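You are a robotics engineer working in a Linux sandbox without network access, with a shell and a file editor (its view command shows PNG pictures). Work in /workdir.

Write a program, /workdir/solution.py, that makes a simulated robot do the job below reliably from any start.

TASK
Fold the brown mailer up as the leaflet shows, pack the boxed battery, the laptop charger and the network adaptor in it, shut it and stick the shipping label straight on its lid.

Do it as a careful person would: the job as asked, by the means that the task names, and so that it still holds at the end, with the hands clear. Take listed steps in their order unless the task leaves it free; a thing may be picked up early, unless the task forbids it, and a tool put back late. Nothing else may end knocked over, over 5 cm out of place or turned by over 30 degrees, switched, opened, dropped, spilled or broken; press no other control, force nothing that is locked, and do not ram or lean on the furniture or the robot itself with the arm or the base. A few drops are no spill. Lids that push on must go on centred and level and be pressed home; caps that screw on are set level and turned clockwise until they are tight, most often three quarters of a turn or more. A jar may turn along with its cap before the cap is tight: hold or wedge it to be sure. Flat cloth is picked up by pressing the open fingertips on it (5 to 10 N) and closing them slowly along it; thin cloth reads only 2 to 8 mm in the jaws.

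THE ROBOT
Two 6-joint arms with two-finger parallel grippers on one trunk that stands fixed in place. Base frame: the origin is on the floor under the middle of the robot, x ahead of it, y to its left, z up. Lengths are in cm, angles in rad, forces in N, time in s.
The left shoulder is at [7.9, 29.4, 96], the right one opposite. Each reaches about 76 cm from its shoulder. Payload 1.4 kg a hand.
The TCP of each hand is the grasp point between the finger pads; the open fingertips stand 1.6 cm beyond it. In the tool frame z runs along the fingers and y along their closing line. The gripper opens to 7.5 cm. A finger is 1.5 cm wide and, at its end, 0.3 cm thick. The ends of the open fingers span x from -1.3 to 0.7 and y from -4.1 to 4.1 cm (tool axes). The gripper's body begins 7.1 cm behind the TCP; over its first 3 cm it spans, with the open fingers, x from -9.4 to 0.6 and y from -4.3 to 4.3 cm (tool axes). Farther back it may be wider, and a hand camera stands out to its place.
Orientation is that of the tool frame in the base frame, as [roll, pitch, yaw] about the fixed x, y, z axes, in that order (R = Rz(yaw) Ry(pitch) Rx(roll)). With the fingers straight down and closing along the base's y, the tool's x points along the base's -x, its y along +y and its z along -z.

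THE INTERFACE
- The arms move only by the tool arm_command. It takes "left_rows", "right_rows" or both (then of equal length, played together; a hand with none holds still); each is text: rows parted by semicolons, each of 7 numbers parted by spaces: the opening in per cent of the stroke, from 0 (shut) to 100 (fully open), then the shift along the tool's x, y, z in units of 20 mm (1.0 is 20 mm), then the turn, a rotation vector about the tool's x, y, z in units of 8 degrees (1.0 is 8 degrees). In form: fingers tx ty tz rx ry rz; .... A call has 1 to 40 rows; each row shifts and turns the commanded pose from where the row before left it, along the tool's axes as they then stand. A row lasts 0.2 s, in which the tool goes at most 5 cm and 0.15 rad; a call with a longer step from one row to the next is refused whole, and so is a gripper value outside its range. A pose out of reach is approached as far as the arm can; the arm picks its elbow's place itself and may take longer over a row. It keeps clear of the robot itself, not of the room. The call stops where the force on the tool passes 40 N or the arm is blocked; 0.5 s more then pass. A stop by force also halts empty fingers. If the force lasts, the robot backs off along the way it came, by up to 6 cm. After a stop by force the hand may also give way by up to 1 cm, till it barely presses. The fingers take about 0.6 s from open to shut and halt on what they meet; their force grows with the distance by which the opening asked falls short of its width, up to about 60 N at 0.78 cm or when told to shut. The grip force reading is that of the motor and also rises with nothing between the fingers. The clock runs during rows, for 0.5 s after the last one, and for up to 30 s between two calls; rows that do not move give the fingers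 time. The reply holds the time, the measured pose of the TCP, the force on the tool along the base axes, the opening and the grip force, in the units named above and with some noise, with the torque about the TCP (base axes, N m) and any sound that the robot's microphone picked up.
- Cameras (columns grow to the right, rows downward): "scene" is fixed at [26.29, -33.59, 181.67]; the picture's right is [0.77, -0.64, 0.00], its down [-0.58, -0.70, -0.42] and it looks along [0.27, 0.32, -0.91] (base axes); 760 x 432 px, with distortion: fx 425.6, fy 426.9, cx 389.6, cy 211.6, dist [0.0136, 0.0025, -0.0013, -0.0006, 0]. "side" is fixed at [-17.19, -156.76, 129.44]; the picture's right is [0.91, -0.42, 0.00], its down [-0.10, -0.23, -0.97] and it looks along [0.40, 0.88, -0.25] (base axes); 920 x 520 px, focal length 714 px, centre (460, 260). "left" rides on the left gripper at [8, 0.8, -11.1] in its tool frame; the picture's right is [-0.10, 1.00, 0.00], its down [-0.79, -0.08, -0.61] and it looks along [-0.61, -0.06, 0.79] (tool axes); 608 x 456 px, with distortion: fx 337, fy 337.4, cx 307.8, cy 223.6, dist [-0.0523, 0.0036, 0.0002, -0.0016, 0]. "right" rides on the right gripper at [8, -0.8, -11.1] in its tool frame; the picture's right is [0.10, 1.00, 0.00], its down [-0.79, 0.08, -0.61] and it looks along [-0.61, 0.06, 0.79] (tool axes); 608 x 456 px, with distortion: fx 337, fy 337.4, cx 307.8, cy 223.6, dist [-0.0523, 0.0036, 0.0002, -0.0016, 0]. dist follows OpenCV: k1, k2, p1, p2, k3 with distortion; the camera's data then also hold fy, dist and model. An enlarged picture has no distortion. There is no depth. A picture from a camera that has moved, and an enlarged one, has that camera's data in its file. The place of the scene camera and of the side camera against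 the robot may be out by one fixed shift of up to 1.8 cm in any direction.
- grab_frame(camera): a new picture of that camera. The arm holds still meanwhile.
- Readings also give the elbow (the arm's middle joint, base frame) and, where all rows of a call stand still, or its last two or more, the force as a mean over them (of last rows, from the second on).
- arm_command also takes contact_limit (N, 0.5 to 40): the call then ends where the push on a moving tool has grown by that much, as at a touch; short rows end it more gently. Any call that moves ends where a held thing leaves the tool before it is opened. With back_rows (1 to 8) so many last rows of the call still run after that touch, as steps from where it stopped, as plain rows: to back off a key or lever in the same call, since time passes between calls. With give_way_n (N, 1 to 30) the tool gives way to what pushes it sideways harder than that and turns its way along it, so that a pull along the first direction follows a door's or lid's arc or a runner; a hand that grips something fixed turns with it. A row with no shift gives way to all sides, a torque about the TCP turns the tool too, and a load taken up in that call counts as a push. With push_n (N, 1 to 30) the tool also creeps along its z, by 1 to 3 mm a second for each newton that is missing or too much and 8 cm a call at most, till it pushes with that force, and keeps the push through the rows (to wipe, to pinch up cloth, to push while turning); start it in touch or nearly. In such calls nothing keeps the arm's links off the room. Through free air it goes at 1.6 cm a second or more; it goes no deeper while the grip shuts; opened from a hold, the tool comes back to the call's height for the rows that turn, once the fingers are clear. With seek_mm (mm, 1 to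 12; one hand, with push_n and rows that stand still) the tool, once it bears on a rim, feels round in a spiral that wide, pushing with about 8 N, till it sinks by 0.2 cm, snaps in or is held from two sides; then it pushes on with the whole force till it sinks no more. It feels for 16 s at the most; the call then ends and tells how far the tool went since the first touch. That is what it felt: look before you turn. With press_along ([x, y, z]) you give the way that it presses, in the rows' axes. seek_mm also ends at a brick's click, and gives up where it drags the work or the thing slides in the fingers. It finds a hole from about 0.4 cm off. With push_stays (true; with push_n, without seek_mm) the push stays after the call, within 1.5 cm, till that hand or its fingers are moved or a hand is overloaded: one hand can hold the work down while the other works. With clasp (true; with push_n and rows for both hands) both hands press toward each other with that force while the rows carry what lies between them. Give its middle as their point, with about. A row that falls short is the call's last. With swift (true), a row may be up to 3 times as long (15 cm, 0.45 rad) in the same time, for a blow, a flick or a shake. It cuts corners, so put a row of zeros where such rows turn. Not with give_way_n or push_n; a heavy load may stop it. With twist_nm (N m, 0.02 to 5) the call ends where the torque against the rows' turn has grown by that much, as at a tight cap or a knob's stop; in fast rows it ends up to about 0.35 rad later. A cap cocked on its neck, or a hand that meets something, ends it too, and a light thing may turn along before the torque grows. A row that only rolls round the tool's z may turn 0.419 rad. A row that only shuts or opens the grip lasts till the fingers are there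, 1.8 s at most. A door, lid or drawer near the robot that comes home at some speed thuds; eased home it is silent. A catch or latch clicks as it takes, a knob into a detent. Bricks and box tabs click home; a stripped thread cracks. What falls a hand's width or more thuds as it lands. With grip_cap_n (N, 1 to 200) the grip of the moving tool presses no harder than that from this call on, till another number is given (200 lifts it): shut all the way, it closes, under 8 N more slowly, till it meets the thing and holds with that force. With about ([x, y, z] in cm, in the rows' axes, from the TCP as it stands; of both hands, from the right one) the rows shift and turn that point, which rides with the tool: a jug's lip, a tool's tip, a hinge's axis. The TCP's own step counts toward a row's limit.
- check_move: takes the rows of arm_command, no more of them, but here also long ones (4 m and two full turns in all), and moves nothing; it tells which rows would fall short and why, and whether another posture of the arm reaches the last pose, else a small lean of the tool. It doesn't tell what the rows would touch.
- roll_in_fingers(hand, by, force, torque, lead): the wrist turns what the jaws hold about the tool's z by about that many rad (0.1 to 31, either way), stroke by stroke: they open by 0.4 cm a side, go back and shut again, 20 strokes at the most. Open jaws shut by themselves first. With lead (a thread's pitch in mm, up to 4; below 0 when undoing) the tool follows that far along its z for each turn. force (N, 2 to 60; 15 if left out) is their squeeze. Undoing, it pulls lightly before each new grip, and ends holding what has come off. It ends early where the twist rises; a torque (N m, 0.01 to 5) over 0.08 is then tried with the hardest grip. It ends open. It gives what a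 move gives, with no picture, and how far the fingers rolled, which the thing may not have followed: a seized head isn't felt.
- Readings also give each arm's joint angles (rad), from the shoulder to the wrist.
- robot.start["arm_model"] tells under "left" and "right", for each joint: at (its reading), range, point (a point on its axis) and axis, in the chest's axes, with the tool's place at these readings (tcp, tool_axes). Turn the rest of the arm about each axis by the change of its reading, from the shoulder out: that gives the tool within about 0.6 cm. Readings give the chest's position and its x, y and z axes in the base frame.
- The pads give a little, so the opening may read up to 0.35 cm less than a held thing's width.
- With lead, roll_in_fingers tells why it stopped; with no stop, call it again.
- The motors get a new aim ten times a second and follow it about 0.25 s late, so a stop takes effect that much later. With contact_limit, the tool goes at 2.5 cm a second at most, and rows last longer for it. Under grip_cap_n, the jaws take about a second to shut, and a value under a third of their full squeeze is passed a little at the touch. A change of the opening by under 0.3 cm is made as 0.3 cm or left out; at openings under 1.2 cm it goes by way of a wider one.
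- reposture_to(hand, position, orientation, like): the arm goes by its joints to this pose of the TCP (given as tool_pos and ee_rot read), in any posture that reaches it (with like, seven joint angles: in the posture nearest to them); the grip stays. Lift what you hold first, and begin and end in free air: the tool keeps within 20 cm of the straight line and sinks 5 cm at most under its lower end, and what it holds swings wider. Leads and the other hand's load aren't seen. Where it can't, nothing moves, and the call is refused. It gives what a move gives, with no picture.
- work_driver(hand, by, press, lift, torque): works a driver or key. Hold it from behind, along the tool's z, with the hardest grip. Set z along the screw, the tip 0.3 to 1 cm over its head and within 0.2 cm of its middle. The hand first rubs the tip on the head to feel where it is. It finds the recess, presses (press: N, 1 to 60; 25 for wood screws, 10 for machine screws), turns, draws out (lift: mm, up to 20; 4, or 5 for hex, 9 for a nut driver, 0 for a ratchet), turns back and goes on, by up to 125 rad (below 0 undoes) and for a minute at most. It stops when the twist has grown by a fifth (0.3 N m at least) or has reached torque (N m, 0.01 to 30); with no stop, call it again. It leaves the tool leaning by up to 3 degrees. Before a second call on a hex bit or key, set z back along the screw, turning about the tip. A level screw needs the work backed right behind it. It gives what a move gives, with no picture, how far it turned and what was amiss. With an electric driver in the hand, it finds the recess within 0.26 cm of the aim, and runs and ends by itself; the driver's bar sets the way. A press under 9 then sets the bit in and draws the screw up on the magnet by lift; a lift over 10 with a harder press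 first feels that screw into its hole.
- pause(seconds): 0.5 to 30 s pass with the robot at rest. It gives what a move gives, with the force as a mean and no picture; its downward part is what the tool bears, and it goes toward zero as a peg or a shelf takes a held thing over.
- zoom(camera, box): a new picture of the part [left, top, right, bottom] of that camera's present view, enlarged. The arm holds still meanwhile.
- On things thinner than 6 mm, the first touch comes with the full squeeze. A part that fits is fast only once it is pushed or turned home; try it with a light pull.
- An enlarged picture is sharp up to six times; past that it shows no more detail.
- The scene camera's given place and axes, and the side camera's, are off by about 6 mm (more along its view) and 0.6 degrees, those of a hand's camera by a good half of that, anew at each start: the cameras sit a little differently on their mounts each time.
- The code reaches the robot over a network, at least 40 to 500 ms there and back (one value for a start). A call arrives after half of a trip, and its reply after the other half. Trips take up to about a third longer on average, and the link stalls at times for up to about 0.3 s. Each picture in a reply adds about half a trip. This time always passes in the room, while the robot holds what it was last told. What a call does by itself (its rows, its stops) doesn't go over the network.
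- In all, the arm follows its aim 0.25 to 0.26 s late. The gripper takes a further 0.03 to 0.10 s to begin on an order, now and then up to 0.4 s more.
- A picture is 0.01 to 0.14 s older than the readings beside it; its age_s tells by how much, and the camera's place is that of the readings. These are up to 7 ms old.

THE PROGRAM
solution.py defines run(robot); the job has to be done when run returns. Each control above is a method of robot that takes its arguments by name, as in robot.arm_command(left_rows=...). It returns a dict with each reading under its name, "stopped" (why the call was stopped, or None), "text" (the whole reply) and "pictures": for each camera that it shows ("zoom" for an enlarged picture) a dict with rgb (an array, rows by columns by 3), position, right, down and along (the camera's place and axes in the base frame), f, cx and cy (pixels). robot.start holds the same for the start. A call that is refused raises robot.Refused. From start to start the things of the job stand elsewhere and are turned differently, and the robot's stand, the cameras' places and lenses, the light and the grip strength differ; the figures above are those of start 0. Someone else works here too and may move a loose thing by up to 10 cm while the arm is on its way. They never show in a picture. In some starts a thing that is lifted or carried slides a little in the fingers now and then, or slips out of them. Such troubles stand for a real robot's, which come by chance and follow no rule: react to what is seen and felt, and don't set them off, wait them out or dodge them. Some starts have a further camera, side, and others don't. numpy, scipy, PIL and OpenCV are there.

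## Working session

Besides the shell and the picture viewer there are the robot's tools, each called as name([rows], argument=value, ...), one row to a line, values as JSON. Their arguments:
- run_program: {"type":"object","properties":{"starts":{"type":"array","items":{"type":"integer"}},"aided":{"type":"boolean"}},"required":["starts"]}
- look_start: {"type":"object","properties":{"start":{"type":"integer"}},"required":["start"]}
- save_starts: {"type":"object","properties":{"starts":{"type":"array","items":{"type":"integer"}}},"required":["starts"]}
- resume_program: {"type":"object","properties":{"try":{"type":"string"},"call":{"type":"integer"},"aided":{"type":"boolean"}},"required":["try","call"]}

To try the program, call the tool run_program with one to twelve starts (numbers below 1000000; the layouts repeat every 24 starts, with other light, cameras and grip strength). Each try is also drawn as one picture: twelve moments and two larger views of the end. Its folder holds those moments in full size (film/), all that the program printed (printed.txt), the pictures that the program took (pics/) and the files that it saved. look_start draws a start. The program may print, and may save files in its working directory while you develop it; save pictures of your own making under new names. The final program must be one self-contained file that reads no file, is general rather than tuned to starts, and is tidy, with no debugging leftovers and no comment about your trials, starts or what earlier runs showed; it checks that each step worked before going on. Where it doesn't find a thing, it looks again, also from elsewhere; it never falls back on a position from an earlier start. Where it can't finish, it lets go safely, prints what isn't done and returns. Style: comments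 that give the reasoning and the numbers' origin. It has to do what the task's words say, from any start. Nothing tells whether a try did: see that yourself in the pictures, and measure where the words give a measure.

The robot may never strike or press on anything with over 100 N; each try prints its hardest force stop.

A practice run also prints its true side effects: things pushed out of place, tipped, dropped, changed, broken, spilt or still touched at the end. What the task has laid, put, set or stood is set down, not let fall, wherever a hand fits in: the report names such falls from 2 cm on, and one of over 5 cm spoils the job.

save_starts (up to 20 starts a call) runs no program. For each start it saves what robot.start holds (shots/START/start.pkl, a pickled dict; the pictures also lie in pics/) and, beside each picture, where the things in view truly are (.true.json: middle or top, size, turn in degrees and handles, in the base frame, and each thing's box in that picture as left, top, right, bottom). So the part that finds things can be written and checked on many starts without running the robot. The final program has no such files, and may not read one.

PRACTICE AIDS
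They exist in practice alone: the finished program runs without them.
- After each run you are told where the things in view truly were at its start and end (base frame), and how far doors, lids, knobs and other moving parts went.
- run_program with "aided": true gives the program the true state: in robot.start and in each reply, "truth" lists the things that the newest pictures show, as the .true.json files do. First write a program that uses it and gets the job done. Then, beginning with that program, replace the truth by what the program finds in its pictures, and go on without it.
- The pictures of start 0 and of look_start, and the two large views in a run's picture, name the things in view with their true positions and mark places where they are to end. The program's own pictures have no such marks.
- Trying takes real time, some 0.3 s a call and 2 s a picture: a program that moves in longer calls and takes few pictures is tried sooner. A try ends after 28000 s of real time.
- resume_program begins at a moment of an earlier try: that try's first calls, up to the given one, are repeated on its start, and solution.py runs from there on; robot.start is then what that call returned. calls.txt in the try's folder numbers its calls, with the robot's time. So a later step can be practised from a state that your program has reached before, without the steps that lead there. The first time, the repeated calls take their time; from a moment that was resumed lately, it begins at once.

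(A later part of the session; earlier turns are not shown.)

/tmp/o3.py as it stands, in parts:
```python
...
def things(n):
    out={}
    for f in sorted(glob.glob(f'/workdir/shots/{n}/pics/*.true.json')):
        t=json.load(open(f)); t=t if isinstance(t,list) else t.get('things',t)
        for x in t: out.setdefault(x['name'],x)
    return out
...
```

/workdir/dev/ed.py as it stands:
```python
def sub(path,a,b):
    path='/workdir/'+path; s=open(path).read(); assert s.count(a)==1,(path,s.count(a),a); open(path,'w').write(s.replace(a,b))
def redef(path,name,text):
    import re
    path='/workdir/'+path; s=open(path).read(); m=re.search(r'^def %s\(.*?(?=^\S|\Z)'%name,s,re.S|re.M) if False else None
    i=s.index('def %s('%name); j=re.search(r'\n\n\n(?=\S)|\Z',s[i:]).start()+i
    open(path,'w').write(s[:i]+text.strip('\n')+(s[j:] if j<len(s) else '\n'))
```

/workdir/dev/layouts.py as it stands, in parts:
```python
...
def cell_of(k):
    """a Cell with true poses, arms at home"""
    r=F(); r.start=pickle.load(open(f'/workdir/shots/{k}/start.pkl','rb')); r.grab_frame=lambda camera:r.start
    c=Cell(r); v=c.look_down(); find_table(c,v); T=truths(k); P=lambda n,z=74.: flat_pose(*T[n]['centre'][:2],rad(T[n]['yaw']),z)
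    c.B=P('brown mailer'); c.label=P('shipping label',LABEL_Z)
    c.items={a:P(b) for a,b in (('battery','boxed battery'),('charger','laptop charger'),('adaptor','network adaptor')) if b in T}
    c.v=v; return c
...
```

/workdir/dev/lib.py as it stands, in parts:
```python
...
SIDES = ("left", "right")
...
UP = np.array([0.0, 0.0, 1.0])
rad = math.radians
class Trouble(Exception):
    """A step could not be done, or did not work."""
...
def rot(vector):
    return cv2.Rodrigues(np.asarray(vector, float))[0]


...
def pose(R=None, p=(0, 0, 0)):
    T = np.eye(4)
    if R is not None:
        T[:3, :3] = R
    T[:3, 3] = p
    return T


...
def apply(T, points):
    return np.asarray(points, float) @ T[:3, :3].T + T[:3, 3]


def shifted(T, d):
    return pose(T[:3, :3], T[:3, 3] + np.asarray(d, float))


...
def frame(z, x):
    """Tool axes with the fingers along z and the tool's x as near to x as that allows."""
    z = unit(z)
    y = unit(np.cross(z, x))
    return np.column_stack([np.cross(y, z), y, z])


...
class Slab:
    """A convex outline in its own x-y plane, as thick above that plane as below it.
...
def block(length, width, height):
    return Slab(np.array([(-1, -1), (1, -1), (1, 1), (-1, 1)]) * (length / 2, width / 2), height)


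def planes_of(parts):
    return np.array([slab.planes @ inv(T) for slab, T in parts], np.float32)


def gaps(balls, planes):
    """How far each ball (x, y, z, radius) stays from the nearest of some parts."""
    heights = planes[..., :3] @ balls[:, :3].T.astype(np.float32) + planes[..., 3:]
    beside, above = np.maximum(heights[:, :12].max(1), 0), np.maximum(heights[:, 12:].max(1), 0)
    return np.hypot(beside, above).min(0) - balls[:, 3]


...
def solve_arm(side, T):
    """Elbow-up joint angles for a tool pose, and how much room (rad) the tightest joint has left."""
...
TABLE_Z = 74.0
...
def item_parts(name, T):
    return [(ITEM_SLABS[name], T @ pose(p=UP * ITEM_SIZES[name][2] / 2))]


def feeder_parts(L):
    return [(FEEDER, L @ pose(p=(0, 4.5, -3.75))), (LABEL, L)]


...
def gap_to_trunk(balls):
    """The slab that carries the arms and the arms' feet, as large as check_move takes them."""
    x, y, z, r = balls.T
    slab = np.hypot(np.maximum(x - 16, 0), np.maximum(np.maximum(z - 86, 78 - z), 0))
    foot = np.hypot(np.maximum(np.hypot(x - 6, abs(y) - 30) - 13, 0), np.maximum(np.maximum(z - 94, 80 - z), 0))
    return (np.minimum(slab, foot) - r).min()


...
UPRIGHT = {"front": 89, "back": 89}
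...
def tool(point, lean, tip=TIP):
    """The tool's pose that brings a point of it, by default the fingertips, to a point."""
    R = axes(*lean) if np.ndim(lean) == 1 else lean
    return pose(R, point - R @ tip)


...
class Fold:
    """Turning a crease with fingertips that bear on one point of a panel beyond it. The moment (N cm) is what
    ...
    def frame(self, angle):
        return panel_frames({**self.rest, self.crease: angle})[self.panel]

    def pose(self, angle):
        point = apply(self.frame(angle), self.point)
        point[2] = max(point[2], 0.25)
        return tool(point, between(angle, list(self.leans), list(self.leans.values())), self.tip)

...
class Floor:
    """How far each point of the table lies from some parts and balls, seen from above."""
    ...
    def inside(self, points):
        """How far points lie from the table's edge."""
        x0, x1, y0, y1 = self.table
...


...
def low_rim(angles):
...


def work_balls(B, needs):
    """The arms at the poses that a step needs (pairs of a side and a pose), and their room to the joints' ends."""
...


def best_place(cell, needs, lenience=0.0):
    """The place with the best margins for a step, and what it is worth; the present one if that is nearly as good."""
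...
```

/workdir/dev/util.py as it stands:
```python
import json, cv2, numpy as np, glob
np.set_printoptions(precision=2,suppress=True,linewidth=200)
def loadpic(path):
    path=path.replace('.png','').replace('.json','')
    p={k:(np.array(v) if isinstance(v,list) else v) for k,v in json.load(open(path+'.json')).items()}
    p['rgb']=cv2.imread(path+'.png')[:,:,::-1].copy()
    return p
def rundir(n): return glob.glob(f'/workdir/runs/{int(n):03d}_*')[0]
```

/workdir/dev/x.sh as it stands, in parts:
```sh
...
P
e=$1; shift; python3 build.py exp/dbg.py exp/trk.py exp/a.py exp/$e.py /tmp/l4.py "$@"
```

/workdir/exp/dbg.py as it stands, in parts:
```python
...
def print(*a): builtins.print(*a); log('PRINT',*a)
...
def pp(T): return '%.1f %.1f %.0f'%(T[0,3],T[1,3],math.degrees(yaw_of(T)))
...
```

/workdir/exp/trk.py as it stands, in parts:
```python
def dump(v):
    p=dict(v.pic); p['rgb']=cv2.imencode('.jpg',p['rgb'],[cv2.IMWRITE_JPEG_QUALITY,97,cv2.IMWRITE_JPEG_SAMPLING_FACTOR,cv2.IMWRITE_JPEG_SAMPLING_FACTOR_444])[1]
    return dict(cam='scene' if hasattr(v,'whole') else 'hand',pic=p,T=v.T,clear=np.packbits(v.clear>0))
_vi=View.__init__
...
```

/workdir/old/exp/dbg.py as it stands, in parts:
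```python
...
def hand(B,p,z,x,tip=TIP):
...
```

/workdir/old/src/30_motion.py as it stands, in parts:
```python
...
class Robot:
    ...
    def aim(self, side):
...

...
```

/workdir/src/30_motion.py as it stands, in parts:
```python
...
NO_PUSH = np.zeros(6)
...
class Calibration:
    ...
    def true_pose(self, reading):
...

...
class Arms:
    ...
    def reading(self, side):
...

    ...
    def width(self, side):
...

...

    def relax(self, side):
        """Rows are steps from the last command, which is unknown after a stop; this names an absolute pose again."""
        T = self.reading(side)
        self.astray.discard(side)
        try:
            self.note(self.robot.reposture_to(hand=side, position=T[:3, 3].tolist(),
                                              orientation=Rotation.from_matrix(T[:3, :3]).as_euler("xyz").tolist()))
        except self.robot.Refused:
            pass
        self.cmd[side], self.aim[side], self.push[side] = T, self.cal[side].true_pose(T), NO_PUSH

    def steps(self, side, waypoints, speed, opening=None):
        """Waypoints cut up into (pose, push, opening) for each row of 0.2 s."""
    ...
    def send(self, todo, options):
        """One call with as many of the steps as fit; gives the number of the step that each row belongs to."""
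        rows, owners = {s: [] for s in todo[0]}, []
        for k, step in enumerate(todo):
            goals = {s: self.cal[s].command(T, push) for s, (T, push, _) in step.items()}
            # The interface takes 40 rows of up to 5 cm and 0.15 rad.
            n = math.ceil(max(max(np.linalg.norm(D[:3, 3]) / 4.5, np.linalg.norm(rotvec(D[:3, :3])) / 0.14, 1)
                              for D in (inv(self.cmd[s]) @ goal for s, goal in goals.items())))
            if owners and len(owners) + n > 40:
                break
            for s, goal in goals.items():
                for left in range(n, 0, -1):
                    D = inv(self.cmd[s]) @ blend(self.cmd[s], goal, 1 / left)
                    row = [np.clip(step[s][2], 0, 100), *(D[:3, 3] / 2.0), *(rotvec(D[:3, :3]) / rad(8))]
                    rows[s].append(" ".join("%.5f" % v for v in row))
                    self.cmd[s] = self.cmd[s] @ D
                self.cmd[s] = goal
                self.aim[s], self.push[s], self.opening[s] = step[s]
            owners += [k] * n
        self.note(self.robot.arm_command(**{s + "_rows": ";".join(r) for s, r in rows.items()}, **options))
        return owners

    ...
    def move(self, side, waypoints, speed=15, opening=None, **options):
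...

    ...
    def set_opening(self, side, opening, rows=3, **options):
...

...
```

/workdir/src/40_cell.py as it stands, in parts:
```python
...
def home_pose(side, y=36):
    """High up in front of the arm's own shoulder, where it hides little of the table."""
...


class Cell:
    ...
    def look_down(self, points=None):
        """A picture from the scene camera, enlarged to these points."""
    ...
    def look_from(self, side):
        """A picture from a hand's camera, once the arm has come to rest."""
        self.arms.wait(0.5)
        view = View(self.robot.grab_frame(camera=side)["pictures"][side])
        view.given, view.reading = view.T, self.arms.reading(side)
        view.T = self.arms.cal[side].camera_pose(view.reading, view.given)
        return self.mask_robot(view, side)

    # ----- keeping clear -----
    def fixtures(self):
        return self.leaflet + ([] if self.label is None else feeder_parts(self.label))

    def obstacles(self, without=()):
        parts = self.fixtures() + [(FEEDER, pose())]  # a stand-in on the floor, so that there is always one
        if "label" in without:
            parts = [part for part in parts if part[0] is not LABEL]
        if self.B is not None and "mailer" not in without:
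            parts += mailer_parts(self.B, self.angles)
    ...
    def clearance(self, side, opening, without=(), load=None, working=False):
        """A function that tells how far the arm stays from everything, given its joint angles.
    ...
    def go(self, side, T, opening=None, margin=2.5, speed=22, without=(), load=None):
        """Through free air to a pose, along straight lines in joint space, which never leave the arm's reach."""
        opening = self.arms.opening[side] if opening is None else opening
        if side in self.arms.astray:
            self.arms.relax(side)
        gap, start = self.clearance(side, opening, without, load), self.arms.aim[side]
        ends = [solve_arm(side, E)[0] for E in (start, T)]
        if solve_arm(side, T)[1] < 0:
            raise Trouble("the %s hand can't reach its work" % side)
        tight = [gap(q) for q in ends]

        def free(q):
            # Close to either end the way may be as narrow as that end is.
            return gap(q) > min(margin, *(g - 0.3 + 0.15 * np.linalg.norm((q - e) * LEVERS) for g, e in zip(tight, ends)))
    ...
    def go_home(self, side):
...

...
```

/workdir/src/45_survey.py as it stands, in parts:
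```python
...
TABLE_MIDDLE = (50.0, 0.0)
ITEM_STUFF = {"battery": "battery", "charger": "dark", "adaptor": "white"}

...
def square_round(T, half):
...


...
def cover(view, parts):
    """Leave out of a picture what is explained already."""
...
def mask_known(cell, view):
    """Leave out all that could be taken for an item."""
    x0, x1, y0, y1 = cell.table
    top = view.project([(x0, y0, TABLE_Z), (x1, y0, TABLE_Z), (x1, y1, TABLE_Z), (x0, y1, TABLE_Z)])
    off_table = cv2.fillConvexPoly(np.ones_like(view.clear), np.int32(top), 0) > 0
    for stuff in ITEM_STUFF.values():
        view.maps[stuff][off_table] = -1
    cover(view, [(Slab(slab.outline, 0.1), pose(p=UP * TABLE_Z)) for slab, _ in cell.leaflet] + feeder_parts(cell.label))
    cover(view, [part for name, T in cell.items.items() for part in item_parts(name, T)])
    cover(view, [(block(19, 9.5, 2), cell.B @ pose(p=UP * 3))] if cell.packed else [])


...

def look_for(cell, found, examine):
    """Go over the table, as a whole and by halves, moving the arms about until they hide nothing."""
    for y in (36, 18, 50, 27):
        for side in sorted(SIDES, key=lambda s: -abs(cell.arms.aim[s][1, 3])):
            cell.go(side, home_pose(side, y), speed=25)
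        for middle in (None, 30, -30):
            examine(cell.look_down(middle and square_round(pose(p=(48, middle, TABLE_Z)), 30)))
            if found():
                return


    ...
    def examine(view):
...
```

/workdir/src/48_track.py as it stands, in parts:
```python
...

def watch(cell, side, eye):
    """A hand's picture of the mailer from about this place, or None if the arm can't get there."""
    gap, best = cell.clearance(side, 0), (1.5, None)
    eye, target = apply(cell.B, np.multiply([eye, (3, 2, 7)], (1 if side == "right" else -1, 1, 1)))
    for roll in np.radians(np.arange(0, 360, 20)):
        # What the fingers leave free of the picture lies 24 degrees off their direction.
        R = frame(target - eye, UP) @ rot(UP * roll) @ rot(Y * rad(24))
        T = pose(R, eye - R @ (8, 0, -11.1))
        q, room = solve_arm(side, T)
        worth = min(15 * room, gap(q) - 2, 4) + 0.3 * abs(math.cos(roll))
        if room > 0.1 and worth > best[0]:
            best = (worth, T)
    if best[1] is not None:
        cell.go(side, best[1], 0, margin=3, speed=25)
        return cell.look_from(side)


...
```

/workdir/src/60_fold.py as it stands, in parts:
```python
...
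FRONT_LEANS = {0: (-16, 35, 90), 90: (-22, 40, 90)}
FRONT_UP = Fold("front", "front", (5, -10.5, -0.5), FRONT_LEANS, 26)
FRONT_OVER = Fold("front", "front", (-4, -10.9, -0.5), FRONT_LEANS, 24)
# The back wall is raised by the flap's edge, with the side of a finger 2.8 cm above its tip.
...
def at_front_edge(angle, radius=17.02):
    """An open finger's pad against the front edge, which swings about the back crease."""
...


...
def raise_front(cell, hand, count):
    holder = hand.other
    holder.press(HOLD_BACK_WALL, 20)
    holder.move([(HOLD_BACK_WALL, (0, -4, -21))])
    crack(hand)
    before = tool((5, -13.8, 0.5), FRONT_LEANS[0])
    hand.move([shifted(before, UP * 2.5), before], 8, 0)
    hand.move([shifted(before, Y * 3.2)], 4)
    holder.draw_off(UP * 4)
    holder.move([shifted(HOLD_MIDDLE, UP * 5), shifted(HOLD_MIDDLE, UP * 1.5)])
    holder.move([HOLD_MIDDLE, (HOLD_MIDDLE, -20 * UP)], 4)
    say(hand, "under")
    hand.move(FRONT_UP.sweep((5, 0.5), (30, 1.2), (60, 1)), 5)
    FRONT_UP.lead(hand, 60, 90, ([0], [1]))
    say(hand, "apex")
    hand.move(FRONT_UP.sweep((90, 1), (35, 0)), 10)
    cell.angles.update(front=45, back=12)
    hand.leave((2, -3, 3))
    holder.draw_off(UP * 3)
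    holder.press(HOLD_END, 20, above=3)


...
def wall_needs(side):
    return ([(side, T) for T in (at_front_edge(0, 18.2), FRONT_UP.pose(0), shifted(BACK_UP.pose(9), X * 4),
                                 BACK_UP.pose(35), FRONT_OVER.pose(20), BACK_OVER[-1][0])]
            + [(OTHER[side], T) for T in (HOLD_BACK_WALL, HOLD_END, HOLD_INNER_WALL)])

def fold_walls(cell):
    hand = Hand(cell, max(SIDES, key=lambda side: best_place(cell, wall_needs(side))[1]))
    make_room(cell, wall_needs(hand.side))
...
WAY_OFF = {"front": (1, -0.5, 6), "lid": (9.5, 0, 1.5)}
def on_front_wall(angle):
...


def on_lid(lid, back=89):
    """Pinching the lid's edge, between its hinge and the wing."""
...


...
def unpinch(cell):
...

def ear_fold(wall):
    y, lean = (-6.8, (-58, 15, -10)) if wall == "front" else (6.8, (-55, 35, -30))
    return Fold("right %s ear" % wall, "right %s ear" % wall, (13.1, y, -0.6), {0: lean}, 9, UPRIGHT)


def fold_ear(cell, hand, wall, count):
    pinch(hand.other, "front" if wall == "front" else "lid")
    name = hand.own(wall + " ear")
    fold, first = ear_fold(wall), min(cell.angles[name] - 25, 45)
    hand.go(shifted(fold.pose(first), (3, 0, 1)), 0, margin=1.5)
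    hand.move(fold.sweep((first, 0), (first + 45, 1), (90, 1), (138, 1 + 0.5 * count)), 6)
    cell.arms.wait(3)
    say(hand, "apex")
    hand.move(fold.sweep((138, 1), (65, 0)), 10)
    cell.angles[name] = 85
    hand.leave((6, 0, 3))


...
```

View /workdir/pics/sheet.png

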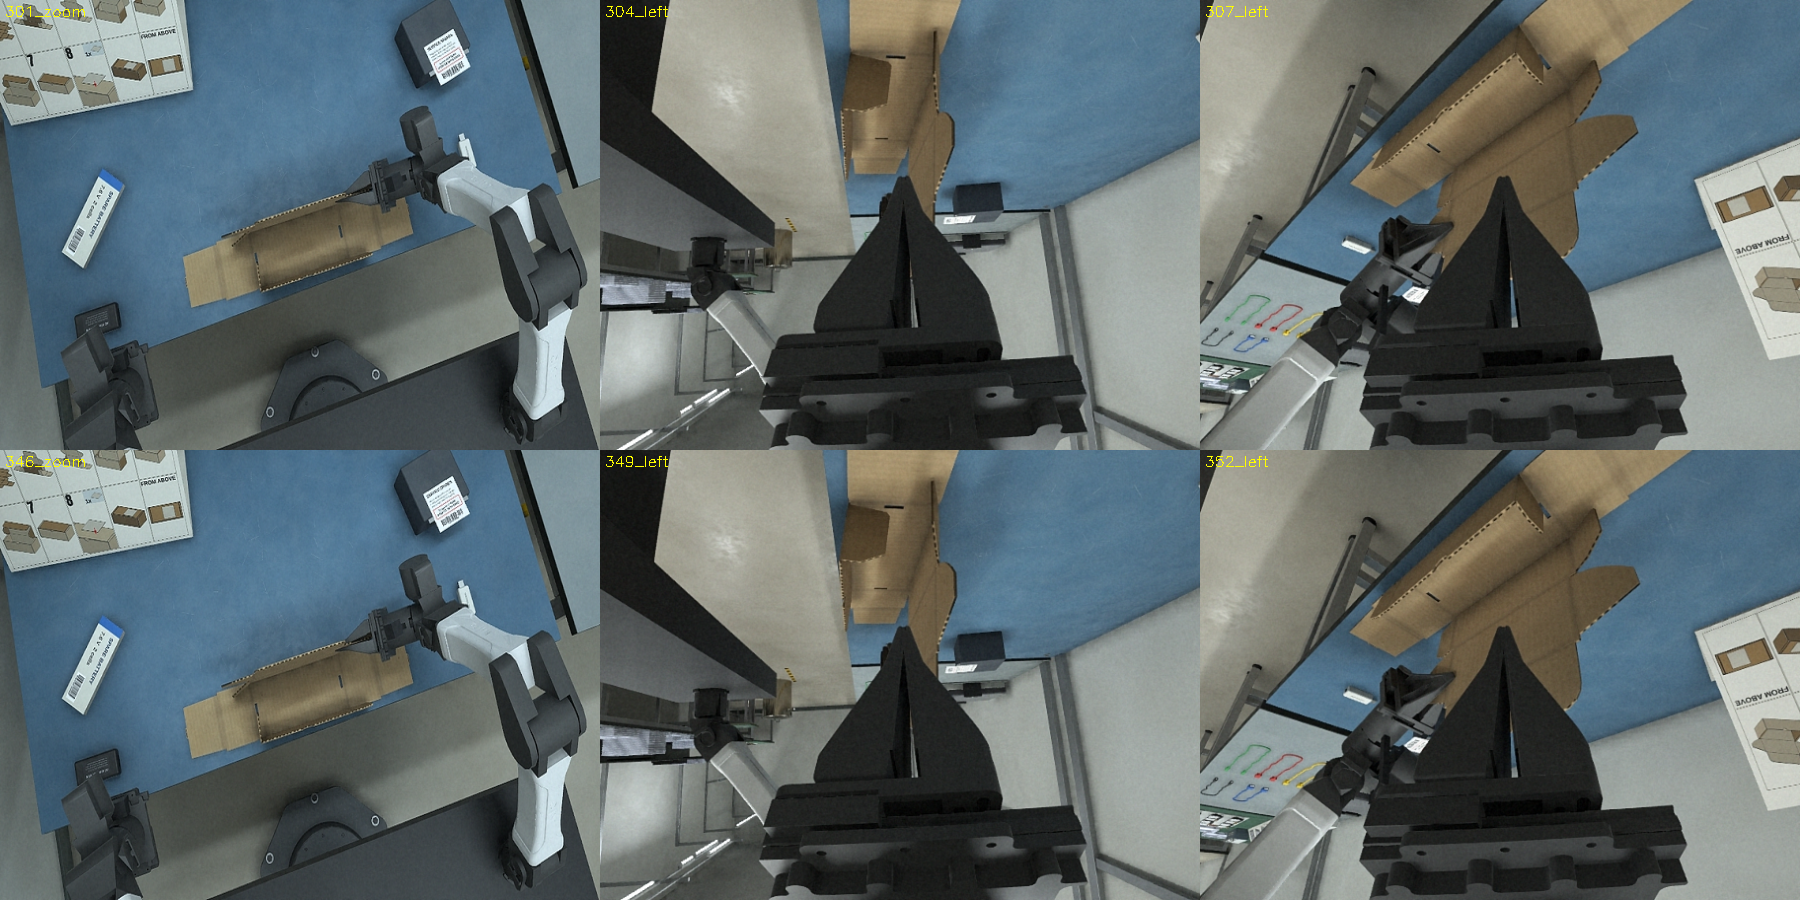

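```bash
cd /workdir; cat src/28_vision*; grep -n "aside\|place\|again\|FAIL" runs/131_start1/log.txt | cut -c1-140; cat dev/layouts.py; cat dev/py; cat dev/ed.py
```

```text
# ---------------------------------------------------------------------------
# Pictures
# ---------------------------------------------------------------------------
TABLE_COLOUR = np.array([86, 112, 130], np.float32)


class View:
    """An undistorted picture with its camera's pose T (x right, y down, z along).
    Its maps are +1 where a pixel surely shows that stuff, -1 where it surely doesn't, and 0 where it can't tell."""

    def __init__(self, picture):
        u, _, vt = np.linalg.svd(np.column_stack([picture["right"], picture["down"], picture["along"]]))
        self.T = pose(u @ vt, picture["position"])
        self.f = np.array([picture["f"], picture.get("fy", picture["f"])], float)
        self.c = np.array([picture["cx"], picture["cy"]], float) - 0.5
        rgb = np.asarray(picture["rgb"], np.float32)
        self.size = np.array(rgb.shape[1::-1])
        K = np.array([[self.f[0], 0, self.c[0]], [0, self.f[1], self.c[1]], [0, 0, 1]])
        dist = np.array(picture.get("dist", np.zeros(5)), float)
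        maps = cv2.initUndistortRectifyMap(K, dist, None, K, rgb.shape[1::-1], cv2.CV_32FC1)
        rgb = cv2.GaussianBlur(cv2.remap(rgb, *maps, cv2.INTER_LINEAR, borderMode=cv2.BORDER_REPLICATE), (0, 0), 0.7)
        # The blue table top is the grey card that takes out each camera's brightness and colour cast.
        blue = rgb[..., 2] > 1.25 * rgb[..., 0] + 5
        if blue.mean() > 0.02:
            rgb *= TABLE_COLOUR / np.median(rgb[blue], 0)
        self.bright = rgb.mean(-1)
        self.slopes = [cv2.Sobel(np.log(self.bright + 15), cv2.CV_32F, *way, scale=1 / 8) for way in ((1, 0), (0, 1))]
        # Warmth is 0.2 or more on cardboard, up to 0.13 on the floor, 0 on white and black,
        # -0.2 on the table and -0.45 on the battery's blue end.
        warm = (rgb[..., 0] - rgb[..., 2]) / (rgb[..., 0] + rgb[..., 2] + 20)
        grey = (0.105 - abs(warm)) / 0.045
        white = np.minimum(grey, (self.bright - 110) / 30)
        stuff = {"card": warm / 0.16, "brown": (warm - 0.155) / 0.04, "table": (0.11 - abs(warm + 0.21)) / 0.05,
                 "white": white, "battery": np.maximum(white, (-0.31 - warm) / 0.05),
                 "dark": np.minimum(grey, (125 - self.bright) / 30)}
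        stuff["thing"] = -np.maximum(stuff["brown"], stuff["table"])
        self.maps = {name: np.clip(m, -1, 1) for name, m in stuff.items()}
        # Print, and the blur between the battery's white and its blue, would pass for edges.
        for name in ("thing", "battery"):
            self.maps[name] = cv2.morphologyEx(self.maps[name], cv2.MORPH_CLOSE, np.ones((5, 5)))
        self.clear = np.ones_like(warm)

    def project(self, points, T=None):
        P = apply(inv(self.T if T is None else T), points)
        return P[..., :2] / np.maximum(P[..., 2:], 0.5) * self.f + self.c

    def rays(self, pixels):
        n = (pixels - self.c) / self.f
        return np.column_stack([n, np.ones(len(n))]) @ self.T[:3, :3].T

    def scale(self, point):
        """Pixels to a centimetre at that point."""
        return self.f[0] / max(apply(inv(self.T), point)[2], 5.0)

    def hide(self, balls):
        for (*centre, radius), depth in zip(balls, apply(inv(self.T), balls[:, :3])[:, 2]):
            if depth > radius + 2:
                u, v = np.clip(self.project(centre), -4000, 4000)
                cv2.circle(self.clear, (round(u), round(v)), math.ceil(radius * self.f[0] / depth), 0, -1)

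    def read(self, image, pixels):
        """An image's values at some pixels; 0 outside of the picture and where the robot is in the way."""
        pixels = np.float32(np.atleast_2d(pixels[..., 0])), np.float32(np.atleast_2d(pixels[..., 1]))
        return cv2.remap(image, *pixels, cv2.INTER_LINEAR) * cv2.remap(self.clear, *pixels, cv2.INTER_NEAREST)

    def plan(self, stuff, z, centre, half, fineness):
        """A map laid on the level z, seen from above: rows run along x and columns along y."""
        steps = np.arange(-round(half * fineness), round(half * fineness) + 1) / fineness
        grid = np.stack(np.broadcast_arrays(centre[0] + steps[:, None], centre[1] + steps, z), -1)
        return self.read(self.maps[stuff], self.project(grid))

    def outline(self, parts):
        """Points where the parts stand out against their background: each one's part, its place on that part,
        its pixel and the outward direction there."""
        index = np.concatenate([np.full(len(slab.rims), i) for i, (slab, _) in enumerate(parts)])
        local = np.vstack([slab.rims for slab, _ in parts])
        pixels = self.project(np.vstack([apply(T, slab.rims) for slab, T in parts]))
        along = self.project(np.vstack([apply(T, slab.rims + 0.05 * np.tile(slab.along, (2, 1))) for slab, T in parts]))
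        middles = self.project(np.array([apply(T, slab.corners.mean(0)) for slab, T in parts]))
        out = (along - pixels)[:, ::-1] * (1, -1)
        out *= (np.sign((out * (pixels - middles[index])).sum(1)) / (np.linalg.norm(out, axis=1) + 1e-9))[:, None]
        keep = np.flatnonzero(self.read(self.clear, pixels)[0] > 0.9)
        for beyond in (0.3, 4):
            keep = keep[np.isinf(first_hit(self.T[:3, 3], self.rays(pixels[keep] + out[keep] * beyond), planes_of(parts)))]
        return index[keep], local[keep], pixels[keep], out[keep]

    def sightings(self, parts, stuff, reach):
        """The outline, with each pixel moved to the nearest place (within reach, cm) where the stuff truly ends."""
        index, local, pixels, out = self.outline(parts)
        if not len(index):
            return index, local, pixels, out
        n = math.ceil(reach * self.scale(parts[0][1][:3, 3])) + 5
        steps = np.arange(-n, n + 1)
        lines = self.read(self.maps[stuff], pixels[:, None] + out[:, None] * steps[:, None])
        windows = np.lib.stride_tricks.sliding_window_view(lines, 10, axis=1)
        ends = ((windows[..., 4] > 0) & (windows[..., 5] <= 0)
                & (windows[..., :5].max(-1) > 0.5) & (windows[..., 5:].min(-1) < -0.5))
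        offsets = steps[4:-5] + windows[..., 4] / np.maximum(windows[..., 4] - windows[..., 5], 1e-6)
        offset = np.take_along_axis(offsets, np.where(ends, abs(offsets), 1e9).argmin(1)[:, None], 1)
        keep = ends.any(1)
        return index[keep], local[keep], (pixels + out * offset)[keep], out[keep]

    def misfit(self, sightings, parts, T=None):
        """By how many centimetres the parts miss the sightings."""
        index, local, pixels, out = sightings
        frames = np.array([F for _, F in parts])[index]
        points = np.einsum("nij,nj->ni", frames[:, :3, :3], local) + frames[:, :3, 3]
        return ((self.project(points, T) - pixels) * out).sum(1) / self.scale(parts[0][1][:3, 3])

    def agreement(self, parts, stuff, within=0.2):
        """How many points of the parts' outline the picture confirms, and which share of those in view that is."""
        good = (abs(self.misfit(self.sightings(parts, stuff, within), parts)) < within).sum()
        return good, good / max(len(self.outline(parts)[0]), 1)

    def shadow(self, parts):
        """1 on the pixels that the parts cover."""
        mask = np.zeros_like(self.clear)
        for slab, T in parts:
            corners = np.clip(self.project(apply(T, slab.corners)), -4000, 4000)
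            cv2.fillConvexPoly(mask, cv2.convexHull(np.int32(corners * 8)), 1, shift=3)
        return mask

    def edge_support(self, parts):
        """How many centimetres of the panels' visible edges show as a step in brightness, less those that don't."""
        points = np.vstack([apply(T, slab.rim) for slab, T in parts])
        along = np.vstack([slab.along @ T[:3, :3].T for slab, T in parts])
        inward = np.vstack([np.cross(UP, slab.along) @ T[:3, :3].T for slab, T in parts])
        rays = points - self.T[:3, 3]
        seen = (1 - first_hit(self.T[:3, 3], rays, planes_of(parts))) * np.linalg.norm(rays, axis=1) < 0.7
        pixels = self.project(points[seen])
        across = (self.project(points[seen] + 0.7 * along[seen]) - pixels)[:, ::-1] * (1, -1)
        length = np.linalg.norm(across, axis=1) + 1e-6
        across, scale = across / length[:, None], self.scale(points[0])
        steps = np.linspace(-0.45, 0.45, 9)
        lines = pixels[:, None] + across[:, None] * steps[:, None] * scale
        slope = abs(sum(self.read(image, lines) * way[:, None] for image, way in zip(self.slopes, across.T)))
        # A change of 6 % from one pixel to the next is well above the grain.
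        shows = (np.minimum(slope / 0.06, 1) * (1 - 3 * steps ** 2)).max(1)
        not_card = np.minimum(self.read(self.maps["brown"], self.project((points + 0.6 * inward)[seen]))[0], 0)
        return ((shows - 0.5 + not_card) * self.read(self.clear, pixels)[0] * length).sum() / scale


def fit_outline(views, model, stuff, x, sigma, reaches, prior=None):
    """Fit the numbers x that place the parts model(x), looking ever more closely for their outline."""
    x, sigma = np.array(x, float), np.array(sigma, float)
    prior = x if prior is None else prior
    for reach in reaches:
        seen = [view.sightings(model(x), stuff, reach) for view in views]

        def residuals(y):
            parts = model(y)
            return np.concatenate([view.misfit(s, parts) for view, s in zip(views, seen)])

        x, spread = adjust(residuals, x, prior, sigma, reach / 5)
    return x, spread


def search(view, patterns, z, centre, half, yaws, fineness):
    """The level pose, within a square, at which patterns fit best, and how well (up to 1).
    A pattern is a stuff with the outlines that it fills; a border 1 cm wide round them has to be free of it."""
    r = math.ceil((max(np.linalg.norm(o, axis=1).max() for _, outlines in patterns for o in outlines) + 1.5) * fineness)
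    plans = [view.plan(stuff, z, centre, half + r / fineness, fineness) for stuff, _ in patterns]
    disc = cv2.getStructuringElement(cv2.MORPH_ELLIPSE, (2 * math.ceil(fineness) + 1,) * 2)
    best = (-np.inf, None)
    for yaw in yaws:
        score = 0
        for plan, (_, outlines) in zip(plans, patterns):
            inside = np.zeros((2 * r + 1, 2 * r + 1), np.float32)
            for outline in outlines:
                corners = outline @ rot(UP * yaw)[:2, :2].T * fineness + r
                cv2.fillConvexPoly(inside, np.int32(corners[:, ::-1] * 16), 1, shift=4)
            border = cv2.dilate(inside, disc) - inside
            score = score + cv2.matchTemplate(plan, inside / inside.sum() - border / border.sum(), cv2.TM_CCORR)
        _, top, _, (j, i) = cv2.minMaxLoc(score / 2 / len(patterns))
        if top > best[0]:
            x, y = np.asarray(centre[:2]) + (np.array([i, j]) - (len(score) - 1) / 2) / fineness
            best = (top, (x, y, yaw))
    return np.array(best[1]), best[0]
3:   place 47.5 -4.7 -110 -> 42.0 0.0 -89 3.0
4:   aside battery 57.2 27.5 23
7:   place 47.5 -4.7 -110 -> 42.0 0.0 -89 3.0
33:   aside charger 47.7 41.6 1
36:   aside battery 56.5 31.8 44
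39:   again the battery is nowhere to be seen
40:FAIL ears Trouble('the battery is nowhere to be seen')
from util import *; from lib import *; import pickle
def truths(k):
    T={}
    for c in ('scene','side','left','right'):
        for t in json.load(open(f'/workdir/shots/{k}/pics/000_{c}.true.json'))['things']: T.setdefault(t['name'],t)
    return T
class F: pass
def cell_of(k):
    """a Cell with true poses, arms at home"""
    r=F(); r.start=pickle.load(open(f'/workdir/shots/{k}/start.pkl','rb')); r.grab_frame=lambda camera:r.start
    c=Cell(r); v=c.look_down(); find_table(c,v); T=truths(k); P=lambda n,z=74.: flat_pose(*T[n]['centre'][:2],rad(T[n]['yaw']),z)
    c.B=P('brown mailer'); c.label=P('shipping label',LABEL_Z)
    c.items={a:P(b) for a,b in (('battery','boxed battery'),('charger','laptop charger'),('adaptor','network adaptor')) if b in T}
    c.v=v; return c
S=3.0
px=lambda P: np.round(np.stack([(66-P[...,1])*S,(100-P[...,0])*S],-1)).astype(np.int32)
def canvas(c,k):
    im=np.full((int(92*S),int(132*S),3),255,np.uint8); x0,x1,y0,y1=c.table
    cv2.fillConvexPoly(im,px(np.array([(x0,y0),(x1,y0),(x1,y1),(x0,y1)])),(235,215,195))
    for x in range(20,100,10): cv2.line(im,tuple(px(np.array([x,66]))),tuple(px(np.array([x,-66]))),(200,200,200),1)
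    for y in range(-60,61,20): cv2.line(im,tuple(px(np.array([0,y]))),tuple(px(np.array([100,y]))),(200,200,200),1)
    for s in SIDES: cv2.circle(im,tuple(px(SHOULDER[s])),int(49*S),(0,160,0),1)
    cv2.putText(im,str(k),(5,20),0,.7,(0,0,0),2); return im
def draw(im,parts,col,fill=True):
    for s,T in parts:
        o=px(apply(T,np.c_[s.outline,np.zeros(len(s.outline))]))
        cv2.fillConvexPoly(im,o,col) if fill else cv2.polylines(im,[o],True,col,1)
def scene(c,k):
    im=canvas(c,k); draw(im,mailer_parts(c.B,{}),(90,150,200)); draw(im,c.leaflet,(160,160,160)); draw(im,feeder_parts(c.label)[:1],(40,40,40)); draw(im,feeder_parts(c.label)[1:],(255,255,255))
    for n,T in c.items.items(): draw(im,item_parts(n,T),{'battery':(255,80,0),'charger':(0,0,0),'adaptor':(0,0,255)}[n])
    return im
def sheet(ims,name,cols=4):
    while len(ims)%cols: ims.append(ims[0]*0)
    cv2.imwrite(f'/workdir/pics/{name}.png',np.vstack([np.hstack(ims[i:i+cols]) for i in range(0,len(ims),cols)]))
if __name__=='__main__':
    sheet([scene(cell_of(k),k) for k in range(24)],'lay')
#!/bin/bash
OMP_NUM_THREADS=1 OPENBLAS_NUM_THREADS=1 PYTHONPATH=/workdir/dev:$PYTHONPATH exec python3 "$@"
def sub(path,a,b):
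    path='/workdir/'+path; s=open(path).read(); assert s.count(a)==1,(path,s.count(a),a); open(path,'w').write(s.replace(a,b))
def redef(path,name,text):
    import re
    path='/workdir/'+path; s=open(path).read(); m=re.search(r'^def %s\(.*?(?=^\S|\Z)'%name,s,re.S|re.M) if False else None
    i=s.index('def %s('%name); j=re.search(r'\n\n\n(?=\S)|\Z',s[i:]).start()+i
    open(path,'w').write(s[:i]+text.strip('\n')+(s[j:] if j<len(s) else '\n'))
```

```bash
cd /workdir/dev; cat > /tmp/e.py <<'E'
from ed import *
# --- resync after trimmed rows
sub('src/30_motion.py','''    def relax(self, side):
        """Rows are steps from the last command, which is unknown after a stop; this names an absolute pose again."""
        T = self.reading(side)
        self.astray.discard(side)
''','''    def anchor(self, side):
        """Rows are steps from the last command, which is unknown after a stop; this names an absolute pose again."""
        T = self.cmd[side] = self.reading(side)
        self.astray.discard(side)
''')
sub('src/30_motion.py','''            pass
        self.cmd[side], self.aim[side], self.push[side] = T, self.cal[side].true_pose(T), NO_PUSH
''','''            pass

    def relax(self, side):
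        self.anchor(side)
        self.aim[side], self.push[side] = self.cal[side].true_pose(self.cmd[side]), NO_PUSH
''')
sub('src/30_motion.py','''        rows, owners = {s: [] for s in todo[0]}, []
''','''        rows, owners = {s: [] for s in todo[0]}, []
        for side in self.astray.intersection(rows):
            self.anchor(side)
''')
sub('src/40_cell.py','''        if side in self.arms.astray:
            self.arms.relax(side)
''','')
# --- hand views of the table
sub('src/40_cell.py','''    # ----- keeping clear -----
''','''    def peer(self, side, eye, target):
        """A hand's picture of a point from about this place, or None if the arm can't get there."""
        gap, best = self.clearance(side, 0), (1.5, None)
        for roll in np.radians(np.arange(0, 360, 20)):
            # What the fingers leave free of the picture lies 24 degrees off their direction.
            R = frame(target - eye, UP) @ rot(UP * roll) @ rot([0, rad(24), 0])
            T = pose(R, eye - R @ (8, 0, -11.1))
            q, room = solve_arm(side, T)
            worth = min(15 * room, gap(q) - 2, 4) + 0.3 * abs(math.cos(roll))
            if room > 0.1 and worth > best[0]:
                best = (worth, T)
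        if best[1] is not None:
            self.go(side, best[1], 0, margin=3, speed=25)
            return self.look_from(side)

    # ----- keeping clear -----
''')
redef('src/48_track.py','watch','''
def watch(cell, side, eye):
    return cell.peer(side, *apply(cell.B, np.multiply([eye, (3, 2, 7)], (1 if side == "right" else -1, 1, 1))))
''')
sub('src/45_survey.py','''    cover(view, [(Slab(slab.outline, 0.1), pose(p=UP * TABLE_Z)) for slab, _ in cell.leaflet] + feeder_parts(cell.label))
    cover(view, [part for name, T in cell.items.items() for part in item_parts(name, T)])
    cover(view, [(block(19, 9.5, 2), cell.B @ pose(p=UP * 3))] if cell.packed else [])
''','''    cover(view, cell.fixtures() + [part for name, T in cell.items.items() for part in item_parts(name, T)])
    cover(view, [(block(19, 9.5, 5), cell.B @ pose(p=UP * 2.5))] if cell.packed else [])
''')
redef('src/45_survey.py','look_for','''
def table_views(cell):
    """Pictures that between them show the whole table. The scene camera takes it as a whole and by halves
    while the arms stand in various places; the hands' cameras see behind things."""
    for y in (36, 18, 50, 27):
        for side in sorted(SIDES, key=lambda s: -abs(cell.arms.aim[s][1, 3])):
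            cell.go(side, home_pose(side, y), speed=25)
        for middle in (None, 30, -30):
            yield cell.look_down(middle and square_round(pose(p=(48, middle, TABLE_Z)), 30))
        for sights, side in itertools.product(LOOKOUTS if y == 50 else (), SIDES):
            view = cell.peer(side, *np.multiply(sights, (1, 1 if side == "left" else -1, 1)) + UP * TABLE_Z)
            cell.go_home(side)
            if view is not None:
                yield view


def look_for(cell, found, examine):
    for view in table_views(cell):
        examine(view)
        if found():
            return
''')
sub('src/45_survey.py','''ITEM_STUFF =''','''# Where the left hand's camera looks from and at (heights above the table): behind the mailer, and at its own end.
LOOKOUTS = (((54, 30, 30), (58, 8, 0)), ((42, 34, 36), (56, 36, 0)), ((40, 30, 34), (34, 42, 0)))
ITEM_STUFF =''')
sub('src/40_cell.py','''        view.given, view.reading = view.T, self.arms.reading(side)
''','''        view.given, view.reading, view.whole = view.T, self.arms.reading(side), False
''')
sub('exp/trk.py',"if hasattr(v,'whole')","if not hasattr(v,'reading')")
# --- walls lean out while their ears are folded
redef('src/60_fold.py','pinch','''
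def pinch(hand, panel="front", angle=88):
    """Take hold of the front wall or the lid, stand that wall at an angle, and press the mailer on the table with it."""
    cell, wall = hand.cell, "front" if panel == "front" else "back"
    if (cell.pinching, cell.pinched) != (hand.side, panel):
        unpinch(cell)
        T = on_front_wall(cell.angles[wall]) if panel == "front" else on_lid(cell.angles["lid"], cell.angles[wall])
        hand.go(shifted(T, WAY_OFF[panel]), 55, margin=1.5)
        hand.move([T], 10)
        hand.set_opening(0, 4, grip_cap_n=200)
        cell.pinching, cell.pinched = hand.side, panel
        if not 0.1 < cell.arms.width(hand.side) < 0.5:
            raise Trouble("the %s is not between the fingers" % panel)
    elif abs(cell.angles[wall] - angle) < 2.5:
        return
    held, force = (on_front_wall(angle), 15) if panel == "front" else (on_lid(0, angle), 10)
    hand.move([(held, cell.arms.push[hand.side][2] * UP), (held, -force * UP)], 8)
    cell.angles.update({wall: angle, "lid": cell.angles["lid"] * (panel == "front")})
''')
sub('src/60_fold.py','''    pinch(hand.other, "front" if wall == "front" else "lid")
    name''','''    # Past upright a wall would lower its ear onto the flat end wall, where it jams. By the lid it is held less surely.
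    pinch(hand.other, *(("front", 88 - 4 * count) if wall == "front" else ("lid", 85 - 4 * count)))
    name''')
sub('src/60_fold.py','''else "lid")
    if first and''','''else "lid", 89)
    if first and''')
sub('src/60_fold.py','''def ear_fold(wall):
    y, lean = (-6.8, (-58, 15, -10)) if wall == "front" else (6.8, (-55, 35, -30))
    return Fold("right %s ear" % wall, "right %s ear" % wall, (13.1, y, -0.6), {0: lean}, 9, UPRIGHT)
''','''def ear_fold(wall, angle=88):
    y, lean = (-6.8, (-58, 15, -10)) if wall == "front" else (6.8, (-55, 35, -30))
    return Fold("right %s ear" % wall, "right %s ear" % wall, (13.1, y, -0.6), {0: lean}, 9, {wall: angle})
''')
sub('src/60_fold.py','fold, first = ear_fold(wall), min','fold, first = ear_fold(wall, cell.angles[wall]), min')
# --- approach pose counts as a need
sub('src/60_fold.py','''FRONT_OVER = Fold''','''BEFORE_FRONT = tool((5, -13.8, 0.5), FRONT_LEANS[0])
FRONT_OVER = Fold''')
sub('src/60_fold.py','''    before = tool((5, -13.8, 0.5), FRONT_LEANS[0])
    hand.move([shifted(before, UP * 2.5), before], 8, 0)
    hand.move([shifted(before, Y * 3.2)], 4)
''','''    hand.move([shifted(BEFORE_FRONT, UP * 2.5), BEFORE_FRONT], 8, 0)
    hand.move([shifted(BEFORE_FRONT, Y * 3.2)], 4)
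''')
sub('src/60_fold.py','(at_front_edge(0, 18.2), FRONT_UP.pose(0), shifted','(at_front_edge(0, 18.2), BEFORE_FRONT, shifted')
sub('src/60_fold.py','''HOLD_INNER_WALL)])

def fold_walls''','''HOLD_INNER_WALL)])


def fold_walls''')
E
PYTHONPATH=. python3 /tmp/e.py; cd ..; python3 build.py exp/dbg.py exp/trk.py exp/a.py
cat > /tmp/t.py <<'E'
from layouts import *
for k in range(24):
    c=cell_of(k); out=[]
    for s in SIDES:
        needs=wall_needs(s); B,w=best_place(c,needs); balls,room=work_balls(B,needs); fl=Floor(c,c.fixtures())
        out.append('%s %s w%.1f [floor %.1f edge %.1f room %.1f trunk %.1f fix %.1f]'%(s[0],pp(B),w,fl.gap(apply(B,low_rim(c.angles))),abs(fl.inside(apply(B,(0,-12.9,0))))+.6,room,gap_to_trunk(balls)+1.5,gaps(balls,planes_of(c.fixtures())).min()))
    print(k,*out)
E
dev/py /tmp/t.py
```

```text
Traceback (most recent call last):
  File "/tmp/t.py", line 6, in <module>
    out.append('%s %s w%.1f [floor %.1f edge %.1f room %.1f trunk %.1f fix %.1f]'%(s[0],pp(B),w,fl.gap(apply(B,low_rim(c.angles))),abs(fl.inside(apply(B,(0,-12.9,0))))+.6,room,gap_to_trunk(balls)+1.5,gaps(balls,planes_of(c.fixtures())).min()))
                                                                                        ^^
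NameError: name 'pp' is not defined. Did you mean: 'np'?
```

```bash
cd /workdir; echo "def pp(T): return '%.1f %.1f %.0f'%(T[0,3],T[1,3],math.degrees(yaw_of(T)))" >> dev/util.py; grep -q "import math" dev/util.py || sed -i '1i import math' dev/util.py; sed -i 's/^from layouts import \*/from layouts import *\npp=lambda T:"%.1f %.1f %.0f"%(T[0,3],T[1,3],math.degrees(yaw_of(T)))/' /tmp/t.py; sed -i '$d' dev/util.py; dev/py /tmp/t.py
```

```text
0 l 45.0 0.0 -82 w2.9 [floor 5.5 edge 4.2 room 5.2 trunk 3.7 fix 4.7] r 43.5 7.5 -96 w2.1 [floor 5.5 edge 2.6 room 2.4 trunk 2.7 fix 2.2]
1 l 42.0 5.0 -75 w1.3 [floor 1.5 edge 5.1 room 5.0 trunk 1.5 fix 2.5] r 45.0 2.5 -96 w2.9 [floor 4.0 edge 7.8 room 4.1 trunk 3.8 fix 4.5]
2 l 45.0 0.0 -82 w2.9 [floor 6.7 edge 3.2 room 5.2 trunk 3.7 fix 3.2] r 45.0 5.0 -96 w2.8 [floor 6.9 edge 3.1 room 3.3 trunk 3.8 fix 2.9]
3 l 43.5 10.0 -82 w1.3 [floor 3.0 edge 1.7 room 1.5 trunk 2.7 fix 2.6] r 45.0 -2.5 -96 w2.9 [floor 3.3 edge 3.1 room 4.6 trunk 3.8 fix 5.3]
4 l 45.0 5.0 -82 w2.0 [floor 6.4 edge 2.2 room 3.5 trunk 3.7 fix 2.5] r 45.0 5.0 -96 w2.0 [floor 6.5 edge 2.1 room 3.3 trunk 3.8 fix 3.1]
5 l 43.5 5.0 -82 w2.2 [floor 3.5 edge 2.3 room 7.3 trunk 2.7 fix 3.3] r 45.0 -5.0 -96 w2.8 [floor 3.9 edge 3.8 room 4.3 trunk 3.8 fix 3.0]
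6 l 43.8 8.6 -87 w2.2 [floor 4.8 edge 4.3 room 2.4 trunk 2.6 fix 3.6] r 45.0 0.0 -96 w2.9 [floor 12.1 edge 3.1 room 4.6 trunk 3.8 fix 3.6]
7 l 45.0 0.0 -82 w2.9 [floor 8.9 edge 3.7 room 5.2 trunk 3.7 fix 6.8] r 45.0 7.5 -96 w1.7 [floor 9.0 edge 3.8 room 2.1 trunk 3.8 fix 1.9]
8 l 43.5 0.0 -89 w-0.1 [floor 0.0 edge 11.9 room 1.3 trunk 3.0 fix -3.6] r 39.0 0.0 -82 w0.0 [floor 1.6 edge 7.5 room 2.0 trunk 0.1 fix 1.2]
9 l 42.0 -5.0 -82 w1.2 [floor 3.2 edge 5.2 room 2.9 trunk 1.5 fix 1.3] r 45.0 0.0 -96 w2.9 [floor 5.5 edge 8.1 room 4.6 trunk 3.8 fix 3.9]
10 l 43.5 0.0 -75 w2.5 [floor 3.1 edge 6.3 room 3.2 trunk 2.7 fix 3.7] r 42.0 10.0 -96 w0.9 [floor 2.5 edge 4.4 room 1.1 trunk 1.5 fix 2.0]
11 l 42.0 0.0 -68 w0.6 [floor 1.0 edge 10.0 room 1.3 trunk 0.8 fix 0.9] r 45.0 0.0 -96 w2.9 [floor 3.0 edge 12.1 room 4.6 trunk 3.8 fix 3.8]
12 l 43.5 0.0 -82 w2.5 [floor 10.0 edge 2.5 room 5.3 trunk 2.7 fix 9.8] r 43.5 2.5 -96 w2.5 [floor 9.0 edge 2.6 room 4.7 trunk 2.7 fix 4.3]
13 l 40.5 0.0 -89 w-0.0 [floor 0.0 edge 3.5 room 7.6 trunk 0.7 fix -1.6] r 43.5 -10.0 -96 w2.3 [floor 3.2 edge 6.6 room 3.8 trunk 2.5 fix 2.8]
14 l 42.0 -2.5 -89 w1.7 [floor 5.9 edge 4.7 room 5.7 trunk 1.8 fix 1.8] r 45.0 5.0 -96 w2.9 [floor 5.1 edge 7.8 room 3.3 trunk 3.8 fix 3.9]
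15 l 40.5 7.5 -89 w0.3 [floor 7.0 edge 2.9 room 3.4 trunk 0.7 fix 0.5] r 45.0 5.0 -96 w2.9 [floor 4.0 edge 7.4 room 3.3 trunk 3.8 fix 4.5]
16 l 42.0 2.5 -75 w1.3 [floor 1.4 edge 4.1 room 4.3 trunk 1.5 fix 1.7] r 45.0 -5.0 -96 w2.9 [floor 4.3 edge 6.8 room 4.3 trunk 3.8 fix 7.1]
17 l 40.5 0.0 -89 w-0.0 [floor 0.0 edge 3.2 room 7.6 trunk 0.7 fix -1.2] r 43.5 7.5 -96 w2.2 [floor 4.4 edge 6.3 room 2.4 trunk 2.7 fix 5.3]
18 l 40.5 0.0 -89 w-0.0 [floor 0.0 edge 7.9 room 7.6 trunk 0.7 fix -3.3] r 43.5 -5.0 -96 w2.4 [floor 2.5 edge 10.9 room 6.8 trunk 2.7 fix 3.7]
19 l 42.0 0.0 -75 w1.4 [floor 1.5 edge 4.1 room 3.2 trunk 1.5 fix 2.0] r 42.0 -2.5 -89 w1.8 [floor 2.0 edge 3.7 room 3.4 trunk 1.9 fix 5.1]
20 l 42.0 0.0 -75 w1.0 [floor 1.5 edge 4.1 room 3.2 trunk 1.5 fix 1.1] r 45.0 0.0 -103 w2.7 [floor 3.5 edge 7.0 room 2.9 trunk 3.6 fix 2.8]
21 l 45.0 0.0 -82 w2.8 [floor 10.0 edge 5.7 room 5.2 trunk 3.7 fix 9.7] r 45.0 5.0 -96 w2.9 [floor 8.6 edge 5.8 room 3.3 trunk 3.8 fix 3.1]
22 l 40.5 0.0 -89 w-0.0 [floor 0.0 edge 7.9 room 7.6 trunk 0.7 fix -1.7] r 42.0 -5.0 -96 w1.4 [floor 2.2 edge 9.4 room 6.4 trunk 1.5 fix 4.3]
23 l 42.0 0.0 -82 w1.4 [floor 2.0 edge 5.5 room 5.3 trunk 1.5 fix 2.3] r 42.0 0.0 -89 w1.9 [floor 2.5 edge 5.4 room 3.0 trunk 1.9 fix 5.5]
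```

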